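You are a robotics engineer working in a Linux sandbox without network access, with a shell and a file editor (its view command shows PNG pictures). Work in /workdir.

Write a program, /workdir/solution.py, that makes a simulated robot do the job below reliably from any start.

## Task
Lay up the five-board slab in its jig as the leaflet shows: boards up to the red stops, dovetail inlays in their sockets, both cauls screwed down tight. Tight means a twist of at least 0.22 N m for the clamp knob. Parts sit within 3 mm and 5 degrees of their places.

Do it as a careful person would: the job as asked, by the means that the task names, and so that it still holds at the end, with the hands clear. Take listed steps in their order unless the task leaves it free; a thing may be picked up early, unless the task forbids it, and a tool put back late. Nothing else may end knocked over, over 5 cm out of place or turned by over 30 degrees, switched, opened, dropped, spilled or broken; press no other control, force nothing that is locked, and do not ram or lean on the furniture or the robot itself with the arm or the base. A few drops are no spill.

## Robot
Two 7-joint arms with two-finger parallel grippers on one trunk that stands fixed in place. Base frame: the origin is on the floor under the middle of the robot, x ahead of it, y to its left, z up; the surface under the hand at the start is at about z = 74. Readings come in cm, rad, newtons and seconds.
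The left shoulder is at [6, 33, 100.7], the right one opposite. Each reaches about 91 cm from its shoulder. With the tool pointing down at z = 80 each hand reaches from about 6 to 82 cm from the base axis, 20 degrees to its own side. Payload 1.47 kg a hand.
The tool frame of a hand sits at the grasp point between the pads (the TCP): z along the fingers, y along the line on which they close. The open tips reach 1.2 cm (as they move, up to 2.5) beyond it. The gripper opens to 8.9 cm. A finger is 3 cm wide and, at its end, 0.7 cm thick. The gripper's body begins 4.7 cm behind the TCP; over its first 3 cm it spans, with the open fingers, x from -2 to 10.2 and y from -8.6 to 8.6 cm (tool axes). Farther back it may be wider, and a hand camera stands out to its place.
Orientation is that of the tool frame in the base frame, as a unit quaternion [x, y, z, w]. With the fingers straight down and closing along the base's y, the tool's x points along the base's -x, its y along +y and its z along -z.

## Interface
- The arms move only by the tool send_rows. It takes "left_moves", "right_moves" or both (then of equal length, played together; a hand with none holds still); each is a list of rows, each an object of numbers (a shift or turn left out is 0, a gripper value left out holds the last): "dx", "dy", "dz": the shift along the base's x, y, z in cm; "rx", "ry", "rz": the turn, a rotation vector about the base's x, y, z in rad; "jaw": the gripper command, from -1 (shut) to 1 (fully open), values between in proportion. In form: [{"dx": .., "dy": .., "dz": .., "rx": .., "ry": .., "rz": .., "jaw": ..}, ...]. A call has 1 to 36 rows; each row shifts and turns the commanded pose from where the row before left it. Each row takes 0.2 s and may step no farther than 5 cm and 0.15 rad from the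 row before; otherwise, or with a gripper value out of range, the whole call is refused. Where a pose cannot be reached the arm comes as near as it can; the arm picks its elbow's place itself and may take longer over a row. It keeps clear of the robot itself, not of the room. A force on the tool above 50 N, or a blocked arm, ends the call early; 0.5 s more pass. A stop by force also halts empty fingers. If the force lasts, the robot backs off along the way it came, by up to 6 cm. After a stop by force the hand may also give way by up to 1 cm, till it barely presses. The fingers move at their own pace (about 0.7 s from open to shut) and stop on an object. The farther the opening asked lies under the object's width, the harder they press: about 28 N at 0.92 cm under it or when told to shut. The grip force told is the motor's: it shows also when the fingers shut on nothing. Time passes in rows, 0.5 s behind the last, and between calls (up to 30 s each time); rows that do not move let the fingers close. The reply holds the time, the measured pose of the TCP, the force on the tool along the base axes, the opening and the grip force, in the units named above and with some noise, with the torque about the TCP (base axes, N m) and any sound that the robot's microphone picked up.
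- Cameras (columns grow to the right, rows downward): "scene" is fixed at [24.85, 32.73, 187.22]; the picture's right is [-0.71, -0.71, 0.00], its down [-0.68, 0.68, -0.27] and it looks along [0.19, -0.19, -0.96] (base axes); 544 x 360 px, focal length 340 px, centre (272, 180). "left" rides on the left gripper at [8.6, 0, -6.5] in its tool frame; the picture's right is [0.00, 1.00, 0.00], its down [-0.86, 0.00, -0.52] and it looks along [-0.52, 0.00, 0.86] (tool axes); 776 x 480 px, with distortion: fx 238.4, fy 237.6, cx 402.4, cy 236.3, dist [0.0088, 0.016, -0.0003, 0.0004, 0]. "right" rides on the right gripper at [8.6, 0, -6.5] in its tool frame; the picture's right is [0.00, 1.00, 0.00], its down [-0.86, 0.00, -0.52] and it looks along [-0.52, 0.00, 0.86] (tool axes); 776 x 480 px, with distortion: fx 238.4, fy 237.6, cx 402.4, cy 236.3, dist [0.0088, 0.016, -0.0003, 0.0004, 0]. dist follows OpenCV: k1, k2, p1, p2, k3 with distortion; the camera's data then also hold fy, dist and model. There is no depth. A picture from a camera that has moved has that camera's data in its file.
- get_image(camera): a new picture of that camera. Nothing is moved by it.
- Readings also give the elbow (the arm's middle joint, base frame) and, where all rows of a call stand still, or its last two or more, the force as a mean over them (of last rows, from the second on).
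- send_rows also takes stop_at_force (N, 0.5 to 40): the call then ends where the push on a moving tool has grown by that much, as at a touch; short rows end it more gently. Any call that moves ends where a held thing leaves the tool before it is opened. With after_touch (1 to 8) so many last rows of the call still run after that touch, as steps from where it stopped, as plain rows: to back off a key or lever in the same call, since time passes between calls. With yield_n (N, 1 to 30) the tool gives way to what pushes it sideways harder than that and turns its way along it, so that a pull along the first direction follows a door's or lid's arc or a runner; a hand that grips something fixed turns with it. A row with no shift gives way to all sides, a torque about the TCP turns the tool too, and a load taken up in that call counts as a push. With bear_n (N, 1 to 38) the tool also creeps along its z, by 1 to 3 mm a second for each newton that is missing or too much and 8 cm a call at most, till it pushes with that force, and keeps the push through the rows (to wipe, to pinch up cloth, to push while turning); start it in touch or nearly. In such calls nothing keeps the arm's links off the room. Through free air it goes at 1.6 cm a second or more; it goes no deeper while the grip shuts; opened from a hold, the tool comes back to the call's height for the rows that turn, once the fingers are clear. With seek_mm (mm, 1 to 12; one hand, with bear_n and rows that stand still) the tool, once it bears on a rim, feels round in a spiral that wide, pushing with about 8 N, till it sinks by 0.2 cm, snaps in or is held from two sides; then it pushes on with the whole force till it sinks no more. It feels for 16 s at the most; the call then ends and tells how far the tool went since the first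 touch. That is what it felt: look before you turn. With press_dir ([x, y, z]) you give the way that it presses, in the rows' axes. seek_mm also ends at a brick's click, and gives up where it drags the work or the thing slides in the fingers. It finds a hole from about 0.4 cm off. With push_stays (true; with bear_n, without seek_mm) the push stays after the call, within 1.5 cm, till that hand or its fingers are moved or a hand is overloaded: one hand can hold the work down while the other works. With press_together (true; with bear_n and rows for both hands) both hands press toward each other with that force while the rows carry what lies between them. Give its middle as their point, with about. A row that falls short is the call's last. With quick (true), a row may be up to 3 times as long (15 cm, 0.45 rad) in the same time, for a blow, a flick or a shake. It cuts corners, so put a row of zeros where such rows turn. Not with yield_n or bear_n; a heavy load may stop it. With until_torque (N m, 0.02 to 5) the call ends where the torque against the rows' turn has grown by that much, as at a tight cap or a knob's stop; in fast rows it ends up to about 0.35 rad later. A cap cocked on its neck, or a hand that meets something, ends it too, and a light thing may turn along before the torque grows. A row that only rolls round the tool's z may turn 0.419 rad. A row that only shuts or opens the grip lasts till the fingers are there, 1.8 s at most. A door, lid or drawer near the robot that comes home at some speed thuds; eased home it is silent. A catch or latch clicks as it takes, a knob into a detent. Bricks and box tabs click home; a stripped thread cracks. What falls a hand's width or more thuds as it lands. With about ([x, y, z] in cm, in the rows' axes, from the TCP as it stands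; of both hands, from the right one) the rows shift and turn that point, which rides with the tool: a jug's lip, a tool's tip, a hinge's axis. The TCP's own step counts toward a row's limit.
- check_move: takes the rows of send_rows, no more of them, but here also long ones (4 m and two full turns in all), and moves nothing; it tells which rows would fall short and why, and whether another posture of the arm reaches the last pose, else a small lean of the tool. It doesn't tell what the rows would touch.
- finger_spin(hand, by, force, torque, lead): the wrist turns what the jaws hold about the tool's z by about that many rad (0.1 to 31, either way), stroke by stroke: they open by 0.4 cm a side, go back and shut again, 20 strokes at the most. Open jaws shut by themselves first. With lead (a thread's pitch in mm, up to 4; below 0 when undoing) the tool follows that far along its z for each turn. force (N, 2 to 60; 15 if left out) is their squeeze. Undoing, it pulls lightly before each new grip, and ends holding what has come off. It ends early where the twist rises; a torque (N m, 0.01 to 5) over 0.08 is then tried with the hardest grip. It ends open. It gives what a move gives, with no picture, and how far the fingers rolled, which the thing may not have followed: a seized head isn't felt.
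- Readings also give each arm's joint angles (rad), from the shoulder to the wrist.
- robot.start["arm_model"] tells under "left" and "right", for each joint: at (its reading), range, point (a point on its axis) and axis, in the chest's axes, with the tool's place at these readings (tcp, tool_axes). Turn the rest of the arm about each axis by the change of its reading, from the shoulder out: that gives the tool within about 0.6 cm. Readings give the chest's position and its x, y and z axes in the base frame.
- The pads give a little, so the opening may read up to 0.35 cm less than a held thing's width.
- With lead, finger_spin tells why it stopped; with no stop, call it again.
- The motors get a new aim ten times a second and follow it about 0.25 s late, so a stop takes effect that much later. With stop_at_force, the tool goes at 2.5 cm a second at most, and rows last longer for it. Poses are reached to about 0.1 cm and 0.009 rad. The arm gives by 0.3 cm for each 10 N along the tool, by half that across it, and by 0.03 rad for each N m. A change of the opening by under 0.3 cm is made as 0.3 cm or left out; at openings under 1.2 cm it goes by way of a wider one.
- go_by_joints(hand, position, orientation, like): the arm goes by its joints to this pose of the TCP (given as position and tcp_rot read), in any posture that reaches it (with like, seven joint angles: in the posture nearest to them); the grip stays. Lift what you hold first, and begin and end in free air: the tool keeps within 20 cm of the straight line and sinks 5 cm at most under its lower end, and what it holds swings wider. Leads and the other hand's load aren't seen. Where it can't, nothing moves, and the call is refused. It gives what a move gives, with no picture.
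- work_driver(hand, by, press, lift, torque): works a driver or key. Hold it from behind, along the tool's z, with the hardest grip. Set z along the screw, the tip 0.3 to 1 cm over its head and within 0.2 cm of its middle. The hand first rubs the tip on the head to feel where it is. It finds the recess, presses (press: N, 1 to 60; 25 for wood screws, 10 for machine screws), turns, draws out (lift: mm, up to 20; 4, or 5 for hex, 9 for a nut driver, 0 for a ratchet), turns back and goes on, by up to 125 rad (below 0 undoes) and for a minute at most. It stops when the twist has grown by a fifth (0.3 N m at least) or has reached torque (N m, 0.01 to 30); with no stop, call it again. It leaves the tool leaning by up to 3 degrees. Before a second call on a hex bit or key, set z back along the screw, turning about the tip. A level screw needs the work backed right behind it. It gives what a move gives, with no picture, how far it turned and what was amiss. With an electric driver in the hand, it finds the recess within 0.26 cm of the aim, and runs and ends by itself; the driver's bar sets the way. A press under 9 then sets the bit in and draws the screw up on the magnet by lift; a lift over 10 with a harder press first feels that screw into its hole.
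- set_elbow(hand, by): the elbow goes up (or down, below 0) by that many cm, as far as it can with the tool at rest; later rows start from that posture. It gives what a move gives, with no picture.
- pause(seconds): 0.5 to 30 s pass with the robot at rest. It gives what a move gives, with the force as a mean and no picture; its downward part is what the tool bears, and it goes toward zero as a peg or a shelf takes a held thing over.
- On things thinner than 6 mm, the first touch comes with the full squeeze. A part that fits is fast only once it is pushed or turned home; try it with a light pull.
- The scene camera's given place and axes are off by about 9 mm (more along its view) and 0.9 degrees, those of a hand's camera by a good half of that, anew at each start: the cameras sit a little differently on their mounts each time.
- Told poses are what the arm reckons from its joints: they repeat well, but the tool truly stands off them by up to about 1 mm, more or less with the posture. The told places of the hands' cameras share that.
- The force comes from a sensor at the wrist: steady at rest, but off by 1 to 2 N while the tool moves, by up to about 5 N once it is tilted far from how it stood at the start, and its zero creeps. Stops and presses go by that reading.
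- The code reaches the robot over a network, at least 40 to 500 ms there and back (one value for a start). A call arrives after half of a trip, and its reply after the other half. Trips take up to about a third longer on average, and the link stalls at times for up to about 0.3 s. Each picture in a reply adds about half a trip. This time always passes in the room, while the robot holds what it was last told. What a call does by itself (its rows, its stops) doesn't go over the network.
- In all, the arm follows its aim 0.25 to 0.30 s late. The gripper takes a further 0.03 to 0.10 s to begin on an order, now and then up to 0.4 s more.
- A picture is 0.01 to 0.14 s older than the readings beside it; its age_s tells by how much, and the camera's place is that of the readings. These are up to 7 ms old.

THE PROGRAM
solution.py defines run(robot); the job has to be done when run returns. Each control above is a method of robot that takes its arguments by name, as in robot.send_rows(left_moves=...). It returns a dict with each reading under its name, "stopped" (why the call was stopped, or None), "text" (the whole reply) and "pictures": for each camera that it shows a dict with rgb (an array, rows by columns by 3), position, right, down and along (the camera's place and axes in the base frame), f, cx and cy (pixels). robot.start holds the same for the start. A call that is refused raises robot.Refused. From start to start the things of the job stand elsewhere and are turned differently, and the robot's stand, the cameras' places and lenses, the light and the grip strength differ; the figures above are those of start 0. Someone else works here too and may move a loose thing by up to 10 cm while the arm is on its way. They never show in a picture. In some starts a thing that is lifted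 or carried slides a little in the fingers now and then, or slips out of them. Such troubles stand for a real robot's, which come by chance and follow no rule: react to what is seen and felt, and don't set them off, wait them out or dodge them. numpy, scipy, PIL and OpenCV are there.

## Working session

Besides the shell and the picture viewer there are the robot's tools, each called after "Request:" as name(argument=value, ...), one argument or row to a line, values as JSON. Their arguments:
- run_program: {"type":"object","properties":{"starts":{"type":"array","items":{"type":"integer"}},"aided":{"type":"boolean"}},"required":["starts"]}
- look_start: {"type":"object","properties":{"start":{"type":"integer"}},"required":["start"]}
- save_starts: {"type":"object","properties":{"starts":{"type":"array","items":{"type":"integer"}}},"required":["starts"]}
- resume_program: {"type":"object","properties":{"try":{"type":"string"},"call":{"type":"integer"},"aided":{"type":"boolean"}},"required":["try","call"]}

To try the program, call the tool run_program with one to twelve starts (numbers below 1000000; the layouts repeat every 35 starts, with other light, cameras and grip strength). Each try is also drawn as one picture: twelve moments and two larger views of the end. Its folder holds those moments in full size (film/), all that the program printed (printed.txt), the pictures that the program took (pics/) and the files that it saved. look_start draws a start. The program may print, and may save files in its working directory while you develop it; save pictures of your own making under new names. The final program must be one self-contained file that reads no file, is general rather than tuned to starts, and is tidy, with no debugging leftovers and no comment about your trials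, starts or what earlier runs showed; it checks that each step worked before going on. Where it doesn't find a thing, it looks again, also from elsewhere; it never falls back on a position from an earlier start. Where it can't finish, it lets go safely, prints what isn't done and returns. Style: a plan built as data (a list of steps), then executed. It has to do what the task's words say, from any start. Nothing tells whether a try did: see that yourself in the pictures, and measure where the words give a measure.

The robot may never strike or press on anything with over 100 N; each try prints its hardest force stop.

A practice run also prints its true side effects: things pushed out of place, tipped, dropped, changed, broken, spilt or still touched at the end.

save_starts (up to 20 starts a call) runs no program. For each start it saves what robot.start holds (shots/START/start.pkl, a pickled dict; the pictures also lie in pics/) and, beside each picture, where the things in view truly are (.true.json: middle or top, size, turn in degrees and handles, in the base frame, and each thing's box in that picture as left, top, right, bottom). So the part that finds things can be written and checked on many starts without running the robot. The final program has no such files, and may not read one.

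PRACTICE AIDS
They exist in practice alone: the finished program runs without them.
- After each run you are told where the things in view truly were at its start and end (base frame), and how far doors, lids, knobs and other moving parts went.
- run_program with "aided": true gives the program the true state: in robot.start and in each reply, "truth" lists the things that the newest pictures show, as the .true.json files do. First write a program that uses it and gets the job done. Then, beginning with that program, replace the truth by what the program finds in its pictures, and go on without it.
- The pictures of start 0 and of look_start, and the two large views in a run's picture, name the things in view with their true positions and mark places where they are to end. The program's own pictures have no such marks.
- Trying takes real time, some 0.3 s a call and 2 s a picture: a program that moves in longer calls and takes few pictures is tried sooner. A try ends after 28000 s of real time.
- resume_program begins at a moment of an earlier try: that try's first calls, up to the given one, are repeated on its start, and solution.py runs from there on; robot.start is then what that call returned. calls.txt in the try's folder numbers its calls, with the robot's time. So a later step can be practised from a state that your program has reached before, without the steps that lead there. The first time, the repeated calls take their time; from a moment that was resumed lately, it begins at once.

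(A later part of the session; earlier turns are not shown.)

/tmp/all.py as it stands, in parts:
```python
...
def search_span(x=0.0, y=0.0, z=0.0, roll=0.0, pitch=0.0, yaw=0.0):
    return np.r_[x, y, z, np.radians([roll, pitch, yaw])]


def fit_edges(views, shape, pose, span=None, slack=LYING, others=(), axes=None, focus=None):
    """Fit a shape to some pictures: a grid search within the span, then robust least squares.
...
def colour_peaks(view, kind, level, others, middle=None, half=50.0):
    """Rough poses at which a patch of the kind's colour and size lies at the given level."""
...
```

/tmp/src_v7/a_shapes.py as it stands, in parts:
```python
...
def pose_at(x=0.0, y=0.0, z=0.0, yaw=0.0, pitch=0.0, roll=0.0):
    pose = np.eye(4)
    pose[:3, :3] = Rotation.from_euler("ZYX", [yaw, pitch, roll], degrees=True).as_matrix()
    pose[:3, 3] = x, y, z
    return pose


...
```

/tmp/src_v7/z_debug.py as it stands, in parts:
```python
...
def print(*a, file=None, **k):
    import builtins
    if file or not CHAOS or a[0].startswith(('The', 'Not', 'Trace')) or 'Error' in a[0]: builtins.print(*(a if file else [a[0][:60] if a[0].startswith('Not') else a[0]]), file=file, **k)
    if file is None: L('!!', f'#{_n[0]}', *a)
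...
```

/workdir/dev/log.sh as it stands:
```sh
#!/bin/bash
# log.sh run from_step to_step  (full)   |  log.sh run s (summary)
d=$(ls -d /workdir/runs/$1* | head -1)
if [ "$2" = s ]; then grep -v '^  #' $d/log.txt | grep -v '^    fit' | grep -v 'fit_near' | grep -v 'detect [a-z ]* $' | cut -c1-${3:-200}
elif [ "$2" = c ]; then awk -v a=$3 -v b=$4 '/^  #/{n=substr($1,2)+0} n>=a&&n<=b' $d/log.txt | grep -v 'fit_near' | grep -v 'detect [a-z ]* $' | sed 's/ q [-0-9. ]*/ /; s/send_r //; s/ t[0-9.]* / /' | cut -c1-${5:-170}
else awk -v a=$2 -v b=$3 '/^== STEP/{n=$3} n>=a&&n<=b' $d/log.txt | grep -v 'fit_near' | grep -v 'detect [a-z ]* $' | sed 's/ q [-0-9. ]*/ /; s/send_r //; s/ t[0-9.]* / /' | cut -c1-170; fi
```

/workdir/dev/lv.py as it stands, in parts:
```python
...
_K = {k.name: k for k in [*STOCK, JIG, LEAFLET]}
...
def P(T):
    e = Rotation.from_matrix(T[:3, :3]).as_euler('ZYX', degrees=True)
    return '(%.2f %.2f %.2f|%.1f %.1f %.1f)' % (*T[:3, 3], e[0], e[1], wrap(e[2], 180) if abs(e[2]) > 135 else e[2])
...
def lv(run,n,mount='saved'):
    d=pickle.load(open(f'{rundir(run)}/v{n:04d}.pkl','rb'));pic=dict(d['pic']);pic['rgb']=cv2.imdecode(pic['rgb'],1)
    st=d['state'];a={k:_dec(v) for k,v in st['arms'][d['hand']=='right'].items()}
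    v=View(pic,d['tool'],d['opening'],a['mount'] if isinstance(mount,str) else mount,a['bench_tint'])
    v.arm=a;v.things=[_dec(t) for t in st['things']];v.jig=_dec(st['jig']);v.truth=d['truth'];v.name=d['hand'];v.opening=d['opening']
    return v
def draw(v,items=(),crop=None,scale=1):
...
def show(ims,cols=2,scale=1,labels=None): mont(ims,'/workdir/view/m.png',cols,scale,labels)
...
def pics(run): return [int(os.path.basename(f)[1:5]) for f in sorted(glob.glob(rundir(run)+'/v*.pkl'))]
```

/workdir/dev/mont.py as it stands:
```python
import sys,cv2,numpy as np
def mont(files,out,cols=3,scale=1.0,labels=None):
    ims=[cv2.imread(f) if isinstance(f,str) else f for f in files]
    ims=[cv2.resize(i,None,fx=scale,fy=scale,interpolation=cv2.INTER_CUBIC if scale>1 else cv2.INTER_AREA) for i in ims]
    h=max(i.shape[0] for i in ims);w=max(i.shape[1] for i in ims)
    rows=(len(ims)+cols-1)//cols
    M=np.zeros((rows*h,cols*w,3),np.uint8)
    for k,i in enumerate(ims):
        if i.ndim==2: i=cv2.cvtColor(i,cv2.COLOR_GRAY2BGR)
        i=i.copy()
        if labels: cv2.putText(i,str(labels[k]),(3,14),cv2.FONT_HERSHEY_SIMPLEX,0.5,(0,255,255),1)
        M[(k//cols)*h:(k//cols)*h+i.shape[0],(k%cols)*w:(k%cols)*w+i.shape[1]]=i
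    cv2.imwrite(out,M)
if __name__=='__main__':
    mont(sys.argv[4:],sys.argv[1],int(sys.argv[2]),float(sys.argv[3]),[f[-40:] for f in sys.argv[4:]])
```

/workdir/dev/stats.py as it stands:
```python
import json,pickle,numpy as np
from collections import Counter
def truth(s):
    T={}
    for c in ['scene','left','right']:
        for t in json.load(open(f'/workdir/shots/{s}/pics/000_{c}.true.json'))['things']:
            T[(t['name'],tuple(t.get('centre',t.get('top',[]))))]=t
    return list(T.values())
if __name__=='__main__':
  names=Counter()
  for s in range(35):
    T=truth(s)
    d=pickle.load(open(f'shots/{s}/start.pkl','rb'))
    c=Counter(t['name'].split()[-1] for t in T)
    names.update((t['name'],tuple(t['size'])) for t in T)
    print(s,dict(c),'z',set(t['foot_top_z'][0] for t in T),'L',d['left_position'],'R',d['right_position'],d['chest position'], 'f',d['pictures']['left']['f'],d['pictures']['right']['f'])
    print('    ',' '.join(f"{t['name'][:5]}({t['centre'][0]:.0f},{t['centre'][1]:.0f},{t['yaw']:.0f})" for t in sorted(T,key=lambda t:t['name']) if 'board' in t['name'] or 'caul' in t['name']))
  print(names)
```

```bash
cd /workdir && cat > /tmp/a.py <<'E'
exec(open('/workdir/dev/lv.py').read())
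R='026_start164'
v=lv(R,40)
k=_K['pink board']
print([ (t['name'],t['centre'],t['yaw']) for t in v.truth if 'pink' in t['name']])
known=v.things
pk=colour_peaks(v,k,v.jig[2,3],known,np.array([78,18,74.]),30)
for p in pk:
    print('peak',P(p))
    for turn in (0,180):
        f=fit_edges([v],k.shape,p@pose_at(yaw=turn),search_span(1,1,yaw=3.5),others=known);print(turn,P(f.pose),f.seen,f.support)
ims=[]
for n in (40,101,157,161):
    v=lv(R,n); o=[t for t in v.things if t.kind is not k]
    for turn in (0,180):
        f=fit_edges([v],k.shape,pose_at(78.82,17.9,v.jig[2,3],13.1+turn),search_span(.5,.5,yaw=2),others=o);print(n,turn,P(f.pose),round(f.seen,2),round(f.support,2))
    ims.append(draw(v,[(k.shape,f.pose)]))
show(ims)
E
OMP_NUM_THREADS=1 python3 /tmp/a.py; sed -n 1,140p dev/src/a_shapes.py
```

```text
[('pink slab board', [78.8, 17.9, 75.0], 103.0)]
peak (78.80 19.20 73.96|14.0 0.0 0.0)
0 (78.87 18.16 73.96|13.1 -0.0 -0.0) 0.9063197026022305 0.6412217104961373
180 (78.60 19.34 73.97|-166.9 0.0 0.0) 0.9299926308032426 0.4717858083275595
peak (82.00 5.20 73.96|14.0 0.0 0.0)
0 (82.14 4.13 73.96|13.1 -0.0 0.0) 0.3930384336475707 0.44093423156838973
180 (82.13 4.15 73.96|-167.0 0.0 -0.0) 0.41926140477914553 0.39185836045225053
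peak (75.60 33.20 73.96|14.0 0.0 0.0)
0 (75.46 32.89 73.96|13.0 -0.0 -0.0) 0.9748382458662832 0.27538670284231787
180 (75.16 34.34 73.97|-167.2 0.0 0.0) 0.9676025917926568 0.24680370161499102
40 0 (78.87 18.16 73.96|13.1 -0.0 -0.0) 0.91 0.64
40 180 (78.92 17.97 73.97|-166.9 0.0 -0.0) 0.9 0.94
101 0 (78.91 17.90 73.97|13.0 -0.0 -0.0) 0.78 0.65
101 180 (78.91 17.90 73.97|-167.0 0.0 0.0) 0.79 0.94
157 0 (78.82 17.88 73.99|13.1 -0.0 -0.0) 1.0 0.62
157 180 (78.82 17.88 73.99|-166.9 0.0 0.0) 1.0 0.96
161 0 (78.80 18.11 73.99|13.1 0.0 0.0) 0.92 0.63
161 180 (78.85 17.91 73.99|-166.9 -0.0 -0.0) 0.93 0.93
"""Lay up the five-board slab: boards, dovetail inlays, cauls, clamp knobs.

Lengths are in cm and angles in degrees unless said otherwise; a pose is a 4 x 4 matrix.
Things are found by their colour and then measured by fitting their edges to the pictures
of the hand cameras, which are first calibrated on the jig.
"""
from contextlib import suppress
from copy import copy
from dataclasses import dataclass
from functools import lru_cache
from itertools import islice, product

import cv2
import numpy as np
from scipy.ndimage import gaussian_filter, map_coordinates
from scipy.optimize import least_squares
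from scipy.spatial import ConvexHull
from scipy.spatial.transform import Rotation

# ---------------------------------------------------------------- poses


def pose_at(x=0.0, y=0.0, z=0.0, yaw=0.0, pitch=0.0, roll=0.0):
    pose = np.eye(4)
    pose[:3, :3] = Rotation.from_euler("ZYX", [yaw, pitch, roll], degrees=True).as_matrix()
    pose[:3, 3] = x, y, z
    return pose


def inverse(pose):
    return np.linalg.inv(pose)


def apply(pose, points):
    return np.asarray(points, float) @ pose[:3, :3].T + pose[:3, 3]


def shifted(pose, shift):
    pose = pose.copy()
    pose[:3, 3] += shift
    return pose


def raised(pose, height):
    return shifted(pose, [0, 0, height])


def twisted(pose, twist):
    """The pose shifted by twist[:3] and turned about its own origin by twist[3:] (rad)."""
    pose = shifted(pose, twist[:3])
    pose[:3, :3] = Rotation.from_rotvec(twist[3:]).as_matrix() @ pose[:3, :3]
    return pose


def twist_between(start, end):
    turn = Rotation.from_matrix(end[:3, :3] @ start[:3, :3].T)
    return np.r_[end[:3, 3] - start[:3, 3], turn.as_rotvec()]


def distance(one, other):
    return float(np.linalg.norm(one[:3, 3] - other[:3, 3]))


def heading(pose):
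    return float(np.degrees(np.arctan2(pose[1, 0], pose[0, 0])))


def slant(pose):
    return float(np.degrees(np.arccos(np.clip(pose[2, 2], -1, 1))))


def wrap(angle, period=360.0):
    return (angle + period / 2) % period - period / 2


# ---------------------------------------------------------------- shapes
# The jig's frame lies on the bench under the middle of its plate, with x toward the two red
# stops and y toward the red fence. A part's frame lies under its middle, and has the jig's
# axes once the part is in its place.

BENCH_Z = 74.0
PLATE_TOP, RAIL_TOP, STOP_TOP, STUD_TOP = 1.2, 2.95, 4.32, 8.2
STOP_X, FENCE_Y, STUD_X, RAIL_Y = 12.09, 13.01, 14.0, 10.5
BOARD_WIDTH, BOARD_LENGTH, THICKNESS, SOCKET_DEPTH = 4.4, 26.0, 2.0, 1.0
SLAB_TOP = RAIL_TOP + THICKNESS
CAUL_TOP = SLAB_TOP + THICKNESS
LEAD_IN, THREAD_PITCH, KNOB_WIDTH = 0.4, 0.125, 3.33
THREAD_TOP = STUD_TOP - LEAD_IN
SNUG, TIGHT = 0.27, 0.42  # N m: the job asks for 0.22, and a reading may overshoot what the knob holds

# From the leaflet: the boards from the stops on, and the y of the sockets along each joint.
BOARDS = ("brown", "red", "cream", "pink", "grey")
JOINTS = ((4.4, -5.2), (-1.4,), (2.0, -6.2), (6.0, -3.0))


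def rectangle(x0, x1, y0, y1):
    return [(x0, y0), (x1, y0), (x1, y1), (x0, y1)]


def polygon(radius, corners, x=0.0, y=0.0):
    angles = (np.arange(corners) + 0.5) * 2 * np.pi / corners
    return [(x + radius * np.cos(a), y + radius * np.sin(a)) for a in angles]


def prism(outline, z0, z1):
    return [(x, y, z) for x, y in outline for z in (z0, z1)]


def ring(outline, z, weight=1.0):
    return [((*a, z), (*b, z), weight) for a, b in zip(outline, outline[1:] + outline[:1])]


def wireframe(outline, z0, z1):
    uprights = [((*corner, z0), (*corner, z1), 0.5) for corner in outline]
    return ring(outline, z1) + ring(outline, z0, 0.4) + uprights


class Shape:
    """A rigid body: convex pieces for sight and clearance, and weighted points along its edges."""

    def __init__(self, pieces, edges=(), spacing=0.3):
        self.pieces = [np.unique(ConvexHull(piece).equations.round(6), axis=0) for piece in pieces]
        self.corners = np.vstack(pieces)
        self.radius = np.linalg.norm(self.corners, axis=1).max()
        samples = []
        for start, end, weight in edges:
            run = np.subtract(end, start)
            length = np.linalg.norm(run)
            count = max(1, round(length / (spacing if length < 5 else 2 * spacing)))
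            samples += [(*(start + run * (i + 0.5) / count), *(run / length), weight) for i in range(count)]
        samples = np.reshape(samples, (-1, 7))
        self.points, self.tangents, self.weights = samples[:, :3], samples[:, 3:6], samples[:, 6]

    def evened(self):
        """The shape with equal weight on all edges, for when it is not known which way up it lies."""
        twin = copy(self)
        twin.weights = np.ones_like(self.weights)
        return twin

    def gap(self, pose, points):
```

View /workdir/view/m.png

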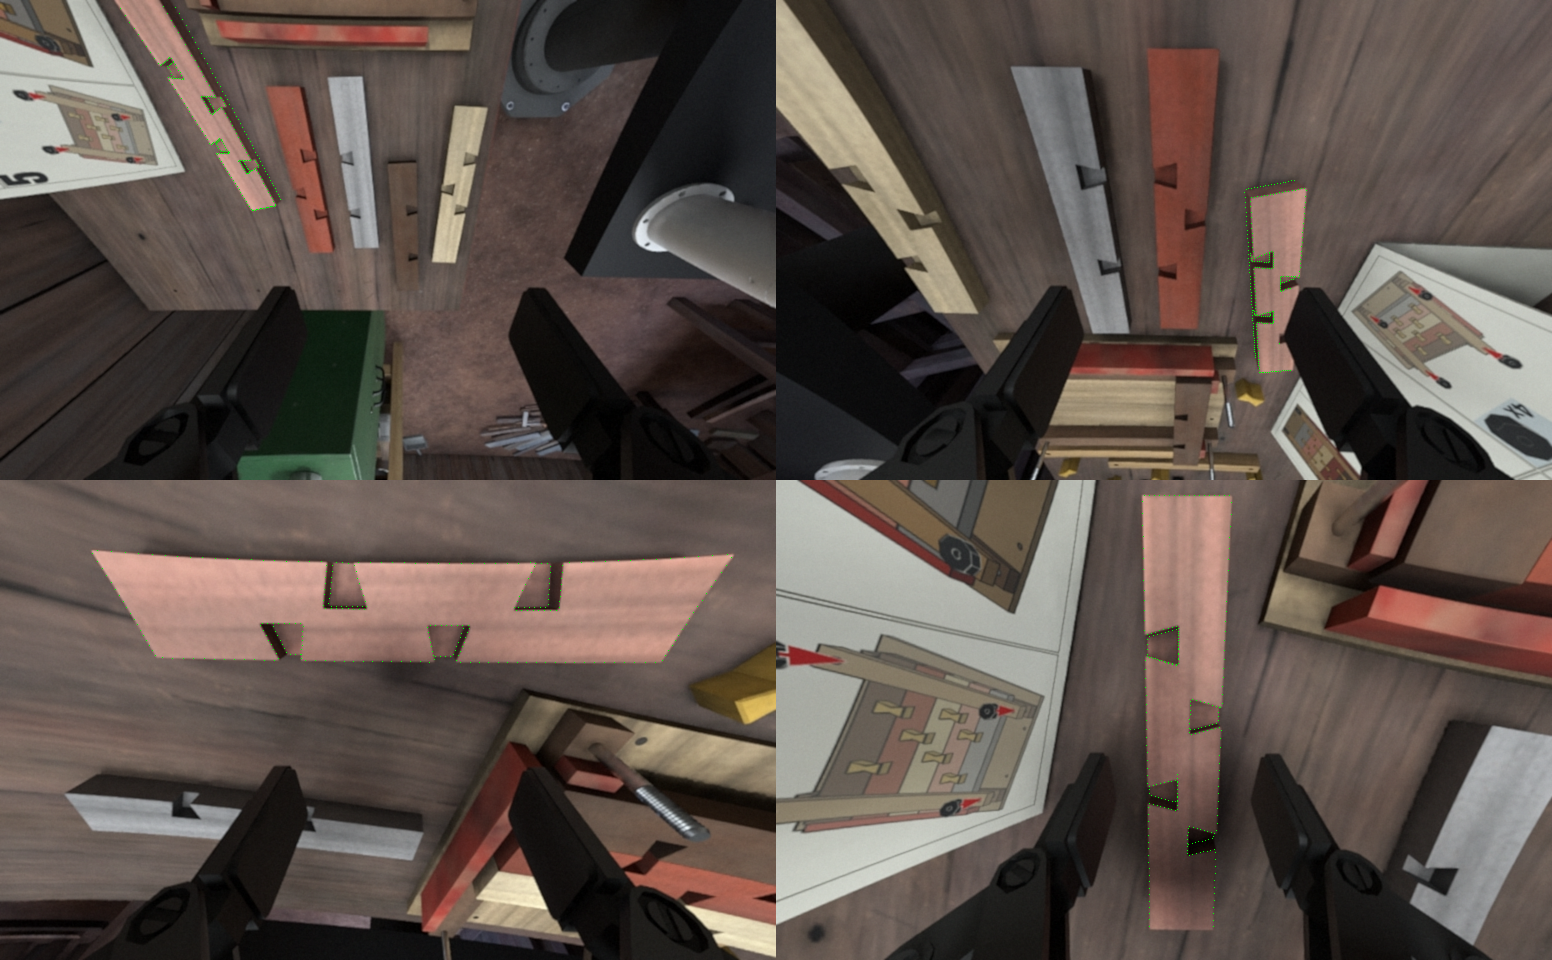

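```bash
cd /workdir; dev/log.sh 026_start142 s 200 | grep -i -E 'pink|STEP [3-9] |!!|drag|slide|leaflet|grey' | head -36; sed -n 140,313p dev/src/a_shapes.py
```

```text
 > find_leaflet (87.65 0.15 74.00|4.4 0.0 -0.0) 0.91
== STEP 3 find the parts after call 35 cpu 5
 > detect pink board (84.93 41.68 74.05|20.1 0.0 -0.0)0.95
 > detect grey board (60.12 34.58 74.05|3.1 -0.0 -0.0)0.97
== STEP 4 lay the brown board after call 49 cpu 12
== STEP 5 lay the red board after call 78 cpu 13
== STEP 6 lay the cream board after call 106 cpu 15
== STEP 7 lay the pink board after call 134 cpu 16
 > relay pink board None
 > drag_nearer True
 > relay pink board None
 > lose pink board (85.09 41.77 74.04|20.0 0.0 0.0) by observe TRUE [('pink ', [89.1, 45.3, 75.0], -70.0, 0)]
 > detect pink board (89.05 45.61 74.05|19.8 0.0 0.0)0.95
 > drag_nearer True
 > relay pink board None
 > drag_nearer False
 > slide_clear False
 > lose pink board (89.05 45.61 74.05|19.8 0.0 0.0) by miss TRUE [('pink ', [89.1, 45.3, 75.0], -70.0, 0)]
!! #145 lay the pink board: no way to grip the pink board
 > look_round pink board [89.05 45.61 76.56] 10 views 2 -> [89.05 45.6  75.04] (89.05 45.60 74.04|19.8 0.2 -0.1) slant 0 sup 0.86 TRUE [('pink ', [89.1, 45.3, 75.0], -70.0, 0)]
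 > relay pink board None
 > drag_nearer False
 > slide_clear False
 > lose pink board (89.10 45.58 74.00|19.8 0.0 -0.0) by miss TRUE [('pink ', [89.1, 45.3, 75.0], -70.0, 0)]
!! #153 lay the pink board: no way to grip the pink board
 > look_round pink board [89.1  45.58 76.56] 10 views 2 -> [89.09 45.6  75.03] (89.09 45.60 74.03|19.8 0.1 0.0) slant 0 sup 0.86 TRUE [('pink ', [89.1, 45.3, 75.0], -70.0, 0)]
 > relay pink board None
 > drag_nearer False
 > slide_clear False
 > lose pink board (89.13 45.58 73.99|19.8 0.0 -0.0) by miss TRUE [('pink ', [89.1, 45.3, 75.0], -70.0, 0)]
!! #161 lay the pink board: no way to grip the pink board
 > look_round pink board [89.13 45.58 76.56] 10 views 2 -> [89.07 45.59 74.99] (89.07 45.59 73.99|19.7 0.0 -0.1) slant 0 sup 0.89 TRUE [('pink ', [89.1, 45.3, 75.0], -70.0, 0)]
 > relay pink board None
 > drag_nearer False
 > slide_clear False
 > lose pink board (89.11 45.58 73.96|19.8 0.0 -0.0) by miss TRUE [('pink ', [89.1, 45.3, 75.0], -70.0, 0)]
    def gap(self, pose, points):
        """How far each point lies outside the body (at least)."""
        local = apply(inverse(pose), points)
        return np.min([(local @ p[:, :3].T + p[:, 3]).max(axis=1) for p in self.pieces], axis=0)

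    def hides(self, pose, points, eye, margin):
        """Which points the body, grown by the margin, hides from the eye."""
        back = inverse(pose)
        points, eye = apply(back, points), apply(back, eye)
        rays = eye - points
        miss = np.linalg.norm(np.cross(points, rays), axis=1) / np.linalg.norm(rays, axis=1)
        near = np.flatnonzero(miss < self.radius + 2 * abs(margin))
        hidden = np.zeros(len(points), bool)
        for planes in self.pieces if len(near) else ():
            rate = planes[:, :3] @ rays[near].T + 1e-9
            crossing = (margin - planes[:, 3:] - planes[:, :3] @ points[near].T) / rate
            enter, leave = np.where(rate < 0, crossing, 0).max(axis=0), np.where(rate > 0, crossing, 1).min(axis=0)
            hidden[near] |= enter < leave
        return hidden


def jig_shape():
    blocks = [(rectangle(-15.55, 15.55, -14.57, 14.57), 0, PLATE_TOP),
              (rectangle(-10.15, 12.15, FENCE_Y, FENCE_Y + 1.27), PLATE_TOP, STOP_TOP)]
    for y in (-RAIL_Y, RAIL_Y):
        blocks += [(rectangle(-15.35, 15.35, y - 1.5, y + 1.5), PLATE_TOP, RAIL_TOP),
                   (rectangle(STOP_X, STOP_X + 1, y - 1.48, y + 1.48), RAIL_TOP, STOP_TOP)]
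    studs = [(polygon(0.43, 8, x, y), RAIL_TOP, STUD_TOP) for x in (-STUD_X, STUD_X) for y in (-RAIL_Y, RAIL_Y)]
    return Shape([prism(*block) for block in blocks + studs], [e for block in blocks for e in wireframe(*block)], 0.4)


def board_shape(index):
    side, end, inner, neck, wing = 2.19, BOARD_LENGTH / 2, 0.35, 0.56, 1.06
    floor = THICKNESS - SOCKET_DEPTH
    whole = rectangle(-side, side, -end, end)
    pieces = [prism(whole, 0, floor), prism(rectangle(-inner, inner, -end, end), 0, THICKNESS)]
    edges, outline = ring(whole, 0, 0.4), []
    for sign, joint in ((1, index - 1), (-1, index)):
        sockets = sorted(sign * y for y in JOINTS[joint]) if 0 <= joint < len(JOINTS) else []
        notch = ((side, -neck), (inner, -wing), (inner, wing), (side, neck))
        notches = [[(sign * x, sign * (y + dy)) for x, dy in notch] for y in sockets]
        flank = [(sign * side, -sign * end), *sum(notches, []), (sign * side, sign * end)]
        teeth = [(sign * inner, -sign * end), *flank, (sign * inner, sign * end)]
        pieces += [prism(teeth[i:i + 4], 0, THICKNESS) for i in range(0, len(teeth), 4)]
        edges += [edge for notch in notches for edge in ring(notch, floor, 0.4)]
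        outline += flank
    return Shape(pieces, edges + ring(outline, THICKNESS), 0.25)


def inlay_shape():
    """A bow tie with a chamfered foot."""
    body, foot = ([(0, -neck), (end, -wing), (end, wing), (0, neck), (-end, wing), (-end, -wing)]
                  for end, wing, neck in ((1.8, 1.0, 0.5), (1.67, 0.85, 0.37)))
    wing = np.array(prism(body[:4], 0.25, 2.4) + prism(foot[:4], 0, 0))
    return Shape([wing, wing * [-1, 1, 1]], wireframe(body, 0.25, 2.4) + ring(foot, 0, 0.4), 0.2)


def caul_shape():
    outline = rectangle(-15.57, 15.57, -1.49, 1.49)
    holes = [edge for x in (-STUD_X, STUD_X) for edge in ring(polygon(0.5, 16, x), THICKNESS)]
    return Shape([prism(outline, 0, THICKNESS)], wireframe(outline, 0, THICKNESS) + holes)


def knob_shape():
    """An eight-sided head on a round collar."""
    head, collar, bore = polygon(1.8, 8), polygon(1.15, 16), polygon(0.43, 16)
    edges = wireframe(head, 0.75, 2.1) + ring(bore, 2.1) + ring(collar, 0, 0.4) + ring(bore, 0, 0.4)
    return Shape([prism(head, 0.75, 2.1), prism(collar, 0, 0.75)], edges, 0.25)


def leaflet_shape():
    """The leaflet's stand, from the middle of its foot: the sheet leans back along x."""
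    half, depth, height = 21.4, 15.25, 26.6
    sheet = [(0, -half, 0), (0, half, 0), (depth, half, height), (depth, -half, height)]
    edges = [(a, b, 1.0) for a, b in zip(sheet, sheet[1:] + sheet[:1])]
    return Shape([sheet + [(20, -half, 0), (20, half, 0)]], edges, 0.5)


@dataclass(eq=False)
class Kind:
    """A sort of thing. Its tint is (log R/G, log G/B, log brightness), less that of the bench."""
    name: str
    shape: Shape
    size: tuple
    period: float
    tint: tuple
    spread: tuple

    @property
    def small(self):
        return max(self.size) < 5

    def turned(self, pose, **angles):
        """The pose turned about the part's middle."""
        return pose @ pose_at(z=self.size[2] / 2, **angles) @ pose_at(z=-self.size[2] / 2)

    def face_toward(self, direction):
        """The normal of the face that looks most nearly in a direction, both in the part's frame."""
        turns = np.radians(np.arange(0, 360, min(self.period, 90)))
        normals = np.vstack([(0, 0, 1), (0, 0, -1), np.c_[np.cos(turns), np.sin(turns), 0 * turns]])
        return normals[np.argmax(normals @ direction)]

    def tipped(self, pose, face, angle=None):
        """The pose turned about the part's middle to bring a face upward: all the way, or by an angle."""
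        normal = pose[:3, :3] @ face
        axis = np.cross(normal, [0, 0, 1])
        turn = np.arctan2(np.linalg.norm(axis), normal[2]) if angle is None else np.radians(angle)
        twist = np.r_[0, 0, 0, turn * axis / (np.linalg.norm(axis) + 1e-12)]
        return twisted(pose @ pose_at(z=self.size[2] / 2), twist) @ pose_at(z=-self.size[2] / 2)

    def levelled(self, pose):
        return self.tipped(pose, self.face_toward(pose[2, :3]))

    def heights(self, pose):
        return apply(pose, self.shape.corners)[:, 2]


BOARD_TINTS = {"brown": ((0.09, 0.09, -0.1), (0.05, 0.045, 0.45)),
               "red": ((0.42, 0.11, 0.15), (0.1, 0.07, 0.5)),
               "cream": ((-0.12, 0.07, 0.75), (0.06, 0.06, 0.4)),
               "pink": ((0.09, 0.0, 0.58), (0.05, 0.05, 0.3)),
               "grey": ((-0.16, -0.1, 0.58), (0.05, 0.05, 0.35))}
BOARD_SIZE = BOARD_WIDTH, BOARD_LENGTH, THICKNESS
BOARD_KINDS = [Kind(f"{colour} board", board_shape(index), BOARD_SIZE, 360, *BOARD_TINTS[colour])
               for index, colour in enumerate(BOARDS)]
INLAY = Kind("inlay", inlay_shape(), (3.6, 2.0, 2.4), 180, (0.04, 0.62, 0.3), (0.12, 0.15, 0.7))
CAUL = Kind("caul", caul_shape(), (31.2, 3.0, THICKNESS), 180, (0.01, 0.21, 0.54), (0.05, 0.06, 0.4))
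KNOB = Kind("knob", knob_shape(), (3.33, 3.33, 2.1), 45, (-0.19, -0.12, -0.7), (0.08, 0.08, 0.55))
JIG = Kind("jig", jig_shape(), (31.1, 18.0, PLATE_TOP), 360, (-0.05, 0.14, 0.45), (0.05, 0.06, 0.3))
LEAFLET = Kind("leaflet", leaflet_shape(), (20.0, 42.8, 0.0), 360, (-0.17, -0.05, 0.9), (0.08, 0.08, 0.6))


@dataclass(eq=False)
class Thing:
    kind: Kind
    pose: np.ndarray
    placed: bool = False
    failures: int = 0
    grips_tried: tuple = ()

    @property
    def middle(self):
        return apply(self.pose, [0, 0, self.kind.size[2] / 2])

    @property
    def least_support(self):
        """The share of its edges that must match for it to count as seen; less for one that is hard to make out."""
        return (0.47 if self.kind.small else 0.59) - 0.03 * min(self.failures, 5)


# ---------------------------------------------------------------- the hand

MAX_OPENING = 8.88
CAMERA_SEAT = np.array([8.63, 0.0, -6.46])


def tip_reach(opening):
    """How far the finger tips stand beyond the TCP: they swing on links as the jaws move."""
    return float(np.sqrt(5.47 ** 2 - (opening / 2 - 0.9) ** 2) - 3.0)


@lru_cache(maxsize=None)
def hand_shape(opening):
    """What the hand's own camera sees of the hand, in the tool frame."""
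    tip, pad = tip_reach(opening), opening / 2
    pieces = [prism(rectangle(-2.7, 2.7, -5.4, 5.4), -15, -4.4)]
    for side in (-1, 1):
        finger = [(pad, tip), (pad + 0.75, tip), (pad + 1.25, tip - 1), (pad + 1.25, tip - 4), (pad, tip - 4)]
        link = [(pad - 0.4, tip - 3.9), (pad + 1.6, tip - 3.4), (pad + 5, tip - 7), (pad - 0.4, tip - 7)]
        pieces += [[(x, side * y, z) for y, z in outline for x in (-half, half)]
                   for outline, half in ((finger, 1.5), (link, 1.3))]
    return Shape(pieces)
```

```bash
cd /workdir && sed -n 1,253p dev/src/c_arm.py
```

```text
# ---------------------------------------------------------------- the arms

SHOULDERS = {"left": np.array([6.0, 33.0, 100.7]), "right": np.array([6.0, -33.0, 100.7])}
UPPER_ARM, FOREARM, WRIST_OFFSET, TOOL_LENGTH = 29.77, 35.12, 7.6, 24.7
POINT_DOWN = pose_at(roll=180)
HOVER = 4.5


class Trouble(Exception):
    """An attempt did not go as planned; the step may be tried again."""


class OutOfSight(Trouble):
    """A place cannot be looked at as asked; nothing has moved."""


def tool_pose(position, yaw, swing=(0, 0, 0)):
    """A tool that points down with its camera toward the yaw, then swung by a level rotation vector."""
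    return twisted(pose_at(*position, yaw) @ POINT_DOWN, np.r_[0, 0, 0, swing])


def yaw_and_swing(tool):
    axis = np.cross([0, 0, -1], tool[:3, 2])
    swing = axis / (np.linalg.norm(axis) + 1e-12) * np.arctan2(np.linalg.norm(axis), -tool[2, 2])
    return heading(twisted(tool, np.r_[0, 0, 0, -swing])), swing


def tips_at(x, y, z, opening, yaw, tilt=0.0, lean=0.0):
    """The tool pose that puts the middle of the finger tips at a point; tilt points them toward the camera's side."""
    return pose_at(x, y, z, yaw, -tilt, lean) @ pose_at(z=tip_reach(opening)) @ POINT_DOWN


def backed(tool, way):
    """The tool drawn up in the plane between its fingers."""
    up = np.array([0, 0, 1]) - tool[2, 1] * tool[:3, 1]
    return shifted(tool, way * up / np.linalg.norm(up))


@lru_cache(maxsize=None)
def hand_balls(opening):
    """The hand as balls (x, y, z, radius) in the tool frame."""
    tip, pad = tip_reach(opening), opening / 2
    knee = (np.interp(opening, [0, 5.3, MAX_OPENING], [4.2, 6.4, 7.7]),
            np.interp(opening, [0, MAX_OPENING], [-4.5, -6.5]))
    half = [(x, pad + radius, tip - back, radius)
            for back, radius in ((0.3, 0.37), (1.1, 0.6), (2.0, 0.62), (3.0, 0.62))
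            for x in np.linspace(radius - 1.55, 1.55 - radius, 5)]
    half += [(0, *spot, 1.15) for spot in np.linspace((pad + 0.8, tip - 4.6), knee, 4)]
    half += [(x, y, z, 1.5) for x in (-1.2, 1.2) for y in (0.8, 2.4, 4.0) for z in (-5.8, -9)]
    half += [(-4.5, 0.6, -8.8, 1.6), (-4.5, 0.6, -11, 1.6), (9.4, 0, -8, 2.2), (6, 0, -10.7, 1.3)]
    half += [(0, 0.8, -back, 4.6) for back in (13, 18, 23, 28)]
    return np.vstack([half, np.multiply(half, [1, -1, 1, 1])])


def hand_bottom(tool, opening):
    balls = hand_balls(round(opening, 1))
    return np.min(apply(tool, balls[:, :3])[:, 2] - balls[:, 3])


class Link:
    """The robot, with its newest readings."""

    def __init__(self, robot):
        self.robot, self.readings = robot, robot.start

    def call(self, control, **arguments):
        try:
            reply = getattr(self.robot, control)(**arguments)
        except self.robot.Refused as refusal:
            raise Trouble(f"{control} was refused: {refusal}") from refusal
        if "clock" in reply:
            self.readings = reply
        return reply


class Arm:
    """One arm. Rows are steps from the commanded pose, which is not told, so `aim` keeps track of it."""

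    def __init__(self, link, name):
        self.link, self.name, self.shoulder = link, name, SHOULDERS[name]
        self.side = 1 if name == "left" else -1
        self.aim = self.tool
        self.mount = self.bench_tint = self.jig = None
        self.load = self.load_pose = self.taken_at = None
        self.dropped = False

    def reading(self, what):
        return self.link.readings[f"{self.name}_{what}"]

    @property
    def tool(self):
        tool = pose_at(*self.reading("position"))
        tool[:3, :3] = Rotation.from_quat(self.reading("tcp_rot")).as_matrix()
        return tool

    @property
    def opening(self):
        return round(float(np.clip(self.reading("gripper_width"), 0, MAX_OPENING)), 2)

    @property
    def force(self):
        return np.array(self.link.readings.get(f"{self.name}_mean force", self.reading("force")))

    @property
    def holding(self):
        return not self.dropped and self.opening > 0.6

    def posture(self, tool):
        """For the arm in one plane with the tool: shoulder-to-wrist distance, wrist bend, last joint's roll."""
        reach = tool[:3, 3] - TOOL_LENGTH * tool[:3, 2] - self.shoulder
        x, y, down = reach @ tool[:3, :3]
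        out = np.hypot(x, y) - WRIST_OFFSET
        stretch = np.hypot(out, down)
        fold = np.arccos(np.clip((stretch ** 2 + FOREARM ** 2 - UPPER_ARM ** 2) / (2 * stretch * FOREARM), -1, 1))
        return stretch, 77.25 - np.degrees(np.arctan2(down, out) + fold), np.degrees(np.arctan2(y, x))

    def crowds_trunk(self, tool):
        """Whether the hand or the wrist comes too near the trunk or the other shoulder."""
        ends = apply(tool, [(0, 0, 0), (0, 0, -TOOL_LENGTH)])[:, :2]
        return ends[:, 0].min() < 14 or np.linalg.norm(ends - self.shoulder[:2] * [1, -1], axis=1).min() < 23

    def strain(self, tool):
        """How awkward a pose is for the arm; infinite where it is out of reach or near a dead spot."""
        stretch, bend, roll = self.posture(tool)
        least_bend = 12 if stretch < 54 else -18
        if not 17 < stretch < 64.0 or abs(roll) > 150 or bend < least_bend or self.crowds_trunk(tool):
            return np.inf
        return max(0, stretch - 61) / 3 + max(0, abs(roll) - 115) / 35 + max(0, 21 - stretch) / 4

    def effort(self, tool):
        """The strain of coming down to a pose."""
        return max(self.strain(tool), self.strain(backed(tool, HOVER)))

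    def send(self, rows, **options):
        """Run the rows, and tell why the robot stopped early if it did."""
        stopped = self.link.call("send_rows", **{f"{self.name}_moves": rows}, **options)["stopped"]
        if stopped:
            self.aim = self.tool
            self.dropped |= "left the tool" in stopped
        return stopped

    def line(self, start, end, pace):
        """Poses, one a row, that ease from start to end without rolling the last joint through its stop."""
        states = []
        for tool in (start, end):
            yaw, swing = yaw_and_swing(tool)
            roll = self.posture(tool)[2]
            if tool is self.aim:
                roll = np.degrees(self.side * self.reading("joint angles")[6])
            out = tool[:3, 3] - self.shoulder
            near = np.degrees(np.arctan2(out[1], out[0])) + roll
            states.append(np.r_[tool[:3, 3], np.radians(near + wrap(yaw - near)), swing])
        change = states[1] - states[0]
        if abs(wrap(np.degrees(change[3]))) < 15:
            change[3] = np.radians(wrap(np.degrees(change[3])))
        need = max(np.linalg.norm(change[:3]) / pace, (abs(change[3]) + np.linalg.norm(change[4:])) / 0.14)
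        speeds = np.r_[0.3, 0.7, np.ones(int(np.ceil(need)) - 2), 0.7, 0.3] if need > 1 else np.ones(1)
        states = [states[0] + share * change for share in np.cumsum(speeds) / speeds.sum()]
        return [tool_pose(state[:3], np.degrees(state[3]), state[4:]) for state in states]

    def route(self, stations, pace):
        return [tool for start, end in zip([self.aim, *stations], stations) for tool in self.line(start, end, pace)]

    def rows(self, poses):
        return [dict(zip(("dx", "dy", "dz", "rx", "ry", "rz"), twist_between(start, end).tolist()))
                for start, end in zip([self.aim, *poses], poses)]

    def follow(self, poses, **options):
        """Go through the poses, and tell why the robot stopped early if it did."""
        for first in range(0, len(poses), 36):
            batch = poses[first:first + 36]
            stopped = self.send(self.rows(batch), **options)
            short = distance(self.tool, batch[-1]) > 1.0
            self.aim = self.tool if stopped or short else batch[-1]
            if self.load and not self.holding:
                raise Trouble(f"the {self.load.kind.name} slipped out of the fingers")
            if stopped:
                return stopped
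            if short:
                raise Trouble(f"the {self.name} arm fell short")
        return None

    def move(self, *stations, pace=4.0):
        """A move through free air."""
        stopped = self.follow(self.route(stations, min(pace, 2.5) if self.load else pace))
        if stopped:
            raise Trouble(stopped)
        error = twist_between(self.aim, self.tool)
        self.aim = twisted(self.aim, error * (0.3 if np.linalg.norm(error * [1, 1, 1, 15, 15, 15]) < 0.35 else 1))

    def feel(self, target, newtons, pace=0.3):
        """Move toward the target till something pushes back, and tell whether something did."""
        return bool(self.follow(self.route([target], pace), stop_at_force=newtons))

    def withdraw(self, height):
        """Feel the way up to a height from wherever the hand has got stuck, and take the aim from there."""
        for _ in range(4):
            if self.tool[2, 3] < height - 0.5:
                with suppress(Trouble):
                    self.feel(backed(self.aim, height - self.tool[2, 3]), 15, 0.5)
        self.send([{}, {}])
        self.aim = self.tool

    def settle(self, target, points, tolerance):
        """Trim the aim till the given points of the tool stand over their targets: the joints move in small steps."""
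        for trial in range(9):
            errors = apply(self.tool, points) - apply(target, points)
            if np.linalg.norm(errors[:, :2], axis=1).max() < tolerance * (1 + trial / 8):
                return
            self.move(raised(target, 0.12 * (trial % 3)))

    def turn(self, angle, centre, rate, **options):
        """Turn the tool about the upright through a point, at a rate (rad a row); tell why it stopped early."""
        if self.aim[2, 2] > -0.999:
            rate, options = min(rate, 0.14), {**options, "about": (centre - self.aim[:3, 3]).tolist()}
        else:
            centre = self.aim[:3, 3]
        count = int(np.ceil(abs(np.radians(angle)) / rate))
        stopped = self.send([{"rz": float(np.radians(angle)) / count}] * count, **options)
        if not stopped:
            self.aim = pose_at(*centre, angle) @ shifted(self.aim, -centre)
        return stopped

    def twist(self, centre):
        """The torque (N m) with which something resists a clockwise turn about the upright through a point."""
        return self.reading("wrist_torque")[2] + np.cross(self.tool[:3, 3] - centre, self.force)[2] / 100

    def jaws(self, opening):
        opening = min(opening, MAX_OPENING)
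        if abs(opening - self.opening) > 0.15:
            self.send([{"jaw": 2 * opening / MAX_OPENING - 1}])

    @property
    def contortion(self):
        """How far the joints have wandered from the posture with the elbow up; from 1 on that matters."""
        joints = self.reading("joint angles")
        return max(abs(joints[0]) / 1.8, abs(joints[2]) / 1.6, abs(joints[4]) / 1.3, 0.7 * (joints[5] < 0))

    def tidy(self):
        """Bring the elbow back up; the hand must be high above the bench."""
        out = self.tool[:3, 3] - self.shoulder
        like = [-self.side * np.arctan2(out[1], out[0]), 0, 0, self.reading("joint angles")[3], 0, 1,
                self.side * np.radians(self.posture(self.tool)[2])]
        self.link.call("go_by_joints", hand=self.name, position=self.reading("position"),
                       orientation=self.reading("tcp_rot"), like=[float(angle) for angle in like])
        self.aim = self.tool

    def picture(self):
        self.send([{}])
        picture = self.link.call("get_image", camera=self.name)["pictures"][self.name]
        return View(picture, self.tool, self.opening, self.mount, self.bench_tint)
```

```bash
cd /workdir && dev/log.sh 026_start142 c 133 150 210; cat > /tmp/a.py <<'E'
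exec(open('/workdir/dev/lv.py').read())
R='026_start142'
for n in pics(R)[:40]:
    v=lv(R,n); t=[(t['centre'],t['yaw']) for t in v.truth or [] if 'pink' in t['name']]
    if t: print(n,t,[P(x.pose) for x in v.things if 'pink' in x.kind.name])
E
OMP_NUM_THREADS=1 python3 /tmp/a.py; ls runs/026_start142/film | head -20
```

```text
  #133 l 1 (62.13 4.68 100.53|-0.0 0.1 -0.2) F [0.21, 0.01, 0.16] Tz 0.01 w 8.84 
  #134 PIC left
    fit measure_boards seen 0.73 sup 0.91 [ 0.01  0.08 -0.  ] [ 0.  -0.   0.3]
    fit measure_boards seen 1.00 sup 0.88 [-0.02 -0.01 -0.  ] [-0.  -0.   0.1]
    fit measure_boards seen 0.91 sup 0.97 [ 0.01 -0.01 -0.01] [-0. -0. -0.]
    fit measure_boards seen 0.91 sup 0.98 [ 0.01 -0.12 -0.  ] [-0. -0. -0.]
 > measure_boards [[-0.05, -0.64], [-0.03, -0.67], [0.01, -0.64]]
== STEP 7 lay the pink board after call 134 cpu 16
 > relay pink board None
  #135 l 13 (67.00 45.17 107.44|80.0 0.1 -0.1) F [0.0, 0.2, 0.0] Tz 0.01 w 8.84 
  #136 l 1 (66.98 45.13 107.57|79.9 -0.1 -0.1) F [0.06, 0.03, 0.07] Tz 0.01 w 8.84 
  #137 PIC left
    fit re-observe pink board seen 1.00 sup 0.95 col 0.94 [0.16 0.09]
  #138 l 1 (66.98 45.12 107.57|79.9 -0.1 -0.1) F [0.14, 0.05, 0.09] Tz 0.01 w 6.96 
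  #139 l 15 (88.40 43.01 81.90|20.1 -37.9 0.0) F [0.3, 0.0, 0.6] Tz 0.03 w 6.96 
  #140 l 17 stop_at=5 (88.48 43.01 78.41|20.2 -37.9 -0.0) F [0.1, 0.2, 0.5] Tz -0.01 w 6.96 {'stopped': "stopped in row 16 (left hand): touch"}
  #141 l 4 (88.47 43.02 82.85|20.2 -37.9 -0.0) F [0.1, 0.3, 0.2] Tz -0.01 w 6.96 
 > drag_nearer True
 > relay pink board None
  #142 l 18 (66.76 38.05 107.56|110.0 0.2 0.1) F [0.4, 0.1, 0.2] Tz 0.01 w 6.96 
  #143 l 1 (66.78 38.03 107.52|109.8 -0.1 0.2) F [0.15, 0.25, 0.1] Tz 0.01 w 8.84 
  #144 l 1 (66.78 38.03 107.52|109.8 -0.1 0.2) F [0.13, 0.23, 0.08] Tz 0.01 w 8.84 
  #145 PIC left
    fit re-observe pink board seen 1.00 sup 0.26 col 0.01 [0.56 0.37]
 > lose pink board (85.09 41.77 74.04|20.0 0.0 0.0) by observe TRUE [('pink ', [89.1, 45.3, 75.0], -70.0, 0)]
 > detect pink board (89.05 45.61 74.05|19.8 0.0 0.0)0.95
 > drag_nearer True
 > relay pink board None
 > drag_nearer False
 > slide_clear False
 > lose pink board (89.05 45.61 74.05|19.8 0.0 0.0) by miss TRUE [('pink ', [89.1, 45.3, 75.0], -70.0, 0)]
!! #145 lay the pink board: no way to grip the pink board
  #146 l 2 (66.78 38.03 107.52|109.8 -0.1 0.2) F [0.14, 0.2, 0.09] Tz 0.01 w 8.84 
  #147 r 2 (40.07 -58.01 102.06|89.9 -0.1 -0.2) F [-0.22, 0.28, -0.19] Tz -0.02 w 8.88 
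  #148 l 22 (70.01 33.67 103.03|-50.1 0.3 -0.2) F [0.1, -0.1, -0.4] Tz 0.01 w 8.84 
  #149 l 1 (70.01 33.67 103.09|-50.1 0.2 -0.4) F [0.18, 0.14, 0.04] Tz 0.01 w 8.84 
  #150 PIC left
4 [([85.2, 41.5, 75.0], -70.0)] []
7 [([85.2, 41.5, 75.0], -70.0)] []
10 [([85.2, 41.5, 75.0], -70.0)] []
13 [([85.2, 41.5, 75.0], -70.0)] []
23 [([85.2, 41.5, 75.0], -70.0)] []
26 [([85.2, 41.5, 75.0], -70.0)] []
29 [([85.2, 41.5, 75.0], -70.0)] []
41 [([85.2, 41.5, 75.0], -70.0)] []
46 [([85.2, 41.5, 75.0], -70.0)] ['(84.93 41.69 74.05|20.1 0.0 -0.0)']
49 [([85.2, 41.5, 75.0], -70.0)] ['(84.93 41.69 74.05|20.1 0.0 -0.0)']
53 [([85.2, 41.5, 75.0], -70.0)] ['(84.93 41.69 74.05|20.1 0.0 -0.0)']
57 [([85.2, 41.5, 75.0], -70.0)] ['(84.93 41.69 74.05|20.1 0.0 -0.0)']
62 [([85.2, 41.5, 75.0], -70.0)] ['(84.93 41.69 74.05|20.1 0.0 -0.0)']
65 [([85.2, 41.5, 75.0], -70.0)] ['(84.93 41.69 74.05|20.1 0.0 -0.0)']
78 [([85.2, 41.5, 75.0], -70.0)] ['(84.93 41.69 74.05|20.1 0.0 -0.0)']
81 [([85.2, 41.5, 75.0], -70.0)] ['(84.93 41.69 74.05|20.1 0.0 -0.0)']
85 [([85.2, 41.5, 75.0], -70.0)] ['(84.93 41.69 74.05|20.1 0.0 -0.0)']
90 [([85.2, 41.5, 75.0], -70.0)] ['(84.93 41.69 74.05|20.1 0.0 -0.0)']
93 [([85.2, 41.5, 75.0], -70.0)] ['(84.93 41.69 74.05|20.1 0.0 -0.0)']
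106 [([85.2, 41.5, 75.0], -70.0)] ['(84.93 41.69 74.05|20.1 0.0 -0.0)']
109 [([85.2, 41.5, 75.0], -70.0)] ['(84.93 41.69 74.05|20.1 0.0 -0.0)']
113 [([85.2, 41.5, 75.0], -70.0)] ['(84.93 41.69 74.05|20.1 0.0 -0.0)']
118 [([85.2, 41.5, 75.0], -70.0)] ['(84.93 41.69 74.05|20.1 0.0 -0.0)']
121 [([85.2, 41.5, 75.0], -70.0)] ['(84.93 41.69 74.05|20.1 0.0 -0.0)']
134 [([85.2, 41.5, 75.0], -70.0)] ['(84.93 41.69 74.05|20.1 0.0 -0.0)']
137 [([85.2, 41.5, 75.0], -70.0)] ['(84.93 41.69 74.05|20.1 0.0 -0.0)']
145 [([89.1, 45.3, 75.0], -70.0)] ['(85.09 41.77 74.04|20.0 0.0 0.0)']
150 [([89.1, 45.3, 75.0], -70.0)] []
153 [([89.1, 45.3, 75.0], -70.0)] []
158 [([89.1, 45.3, 75.0], -70.0)] []
161 [([89.1, 45.3, 75.0], -70.0)] []
166 [([89.1, 45.3, 75.0], -70.0)] []
169 [([89.1, 45.3, 75.0], -70.0)] []
174 [([89.1, 45.3, 75.0], -70.0)] []
177 [([89.1, 45.3, 75.0], -70.0)] []
182 [([89.1, 45.3, 75.0], -70.0)] []
185 [([89.1, 45.3, 75.0], -70.0)] []
190 [([89.1, 45.3, 75.0], -70.0)] []
193 [([89.1, 45.3, 75.0], -70.0)] []
198 [([89.1, 45.3, 75.0], -70.0)] []
00_0s.png
01_28s.png
02_53s.png
03_77s.png
04_100s.png
05_135s.png
06_162s.png
07_208s.png
08_262s.png
09_338s.png
10_439s.png
11_519s.png
```

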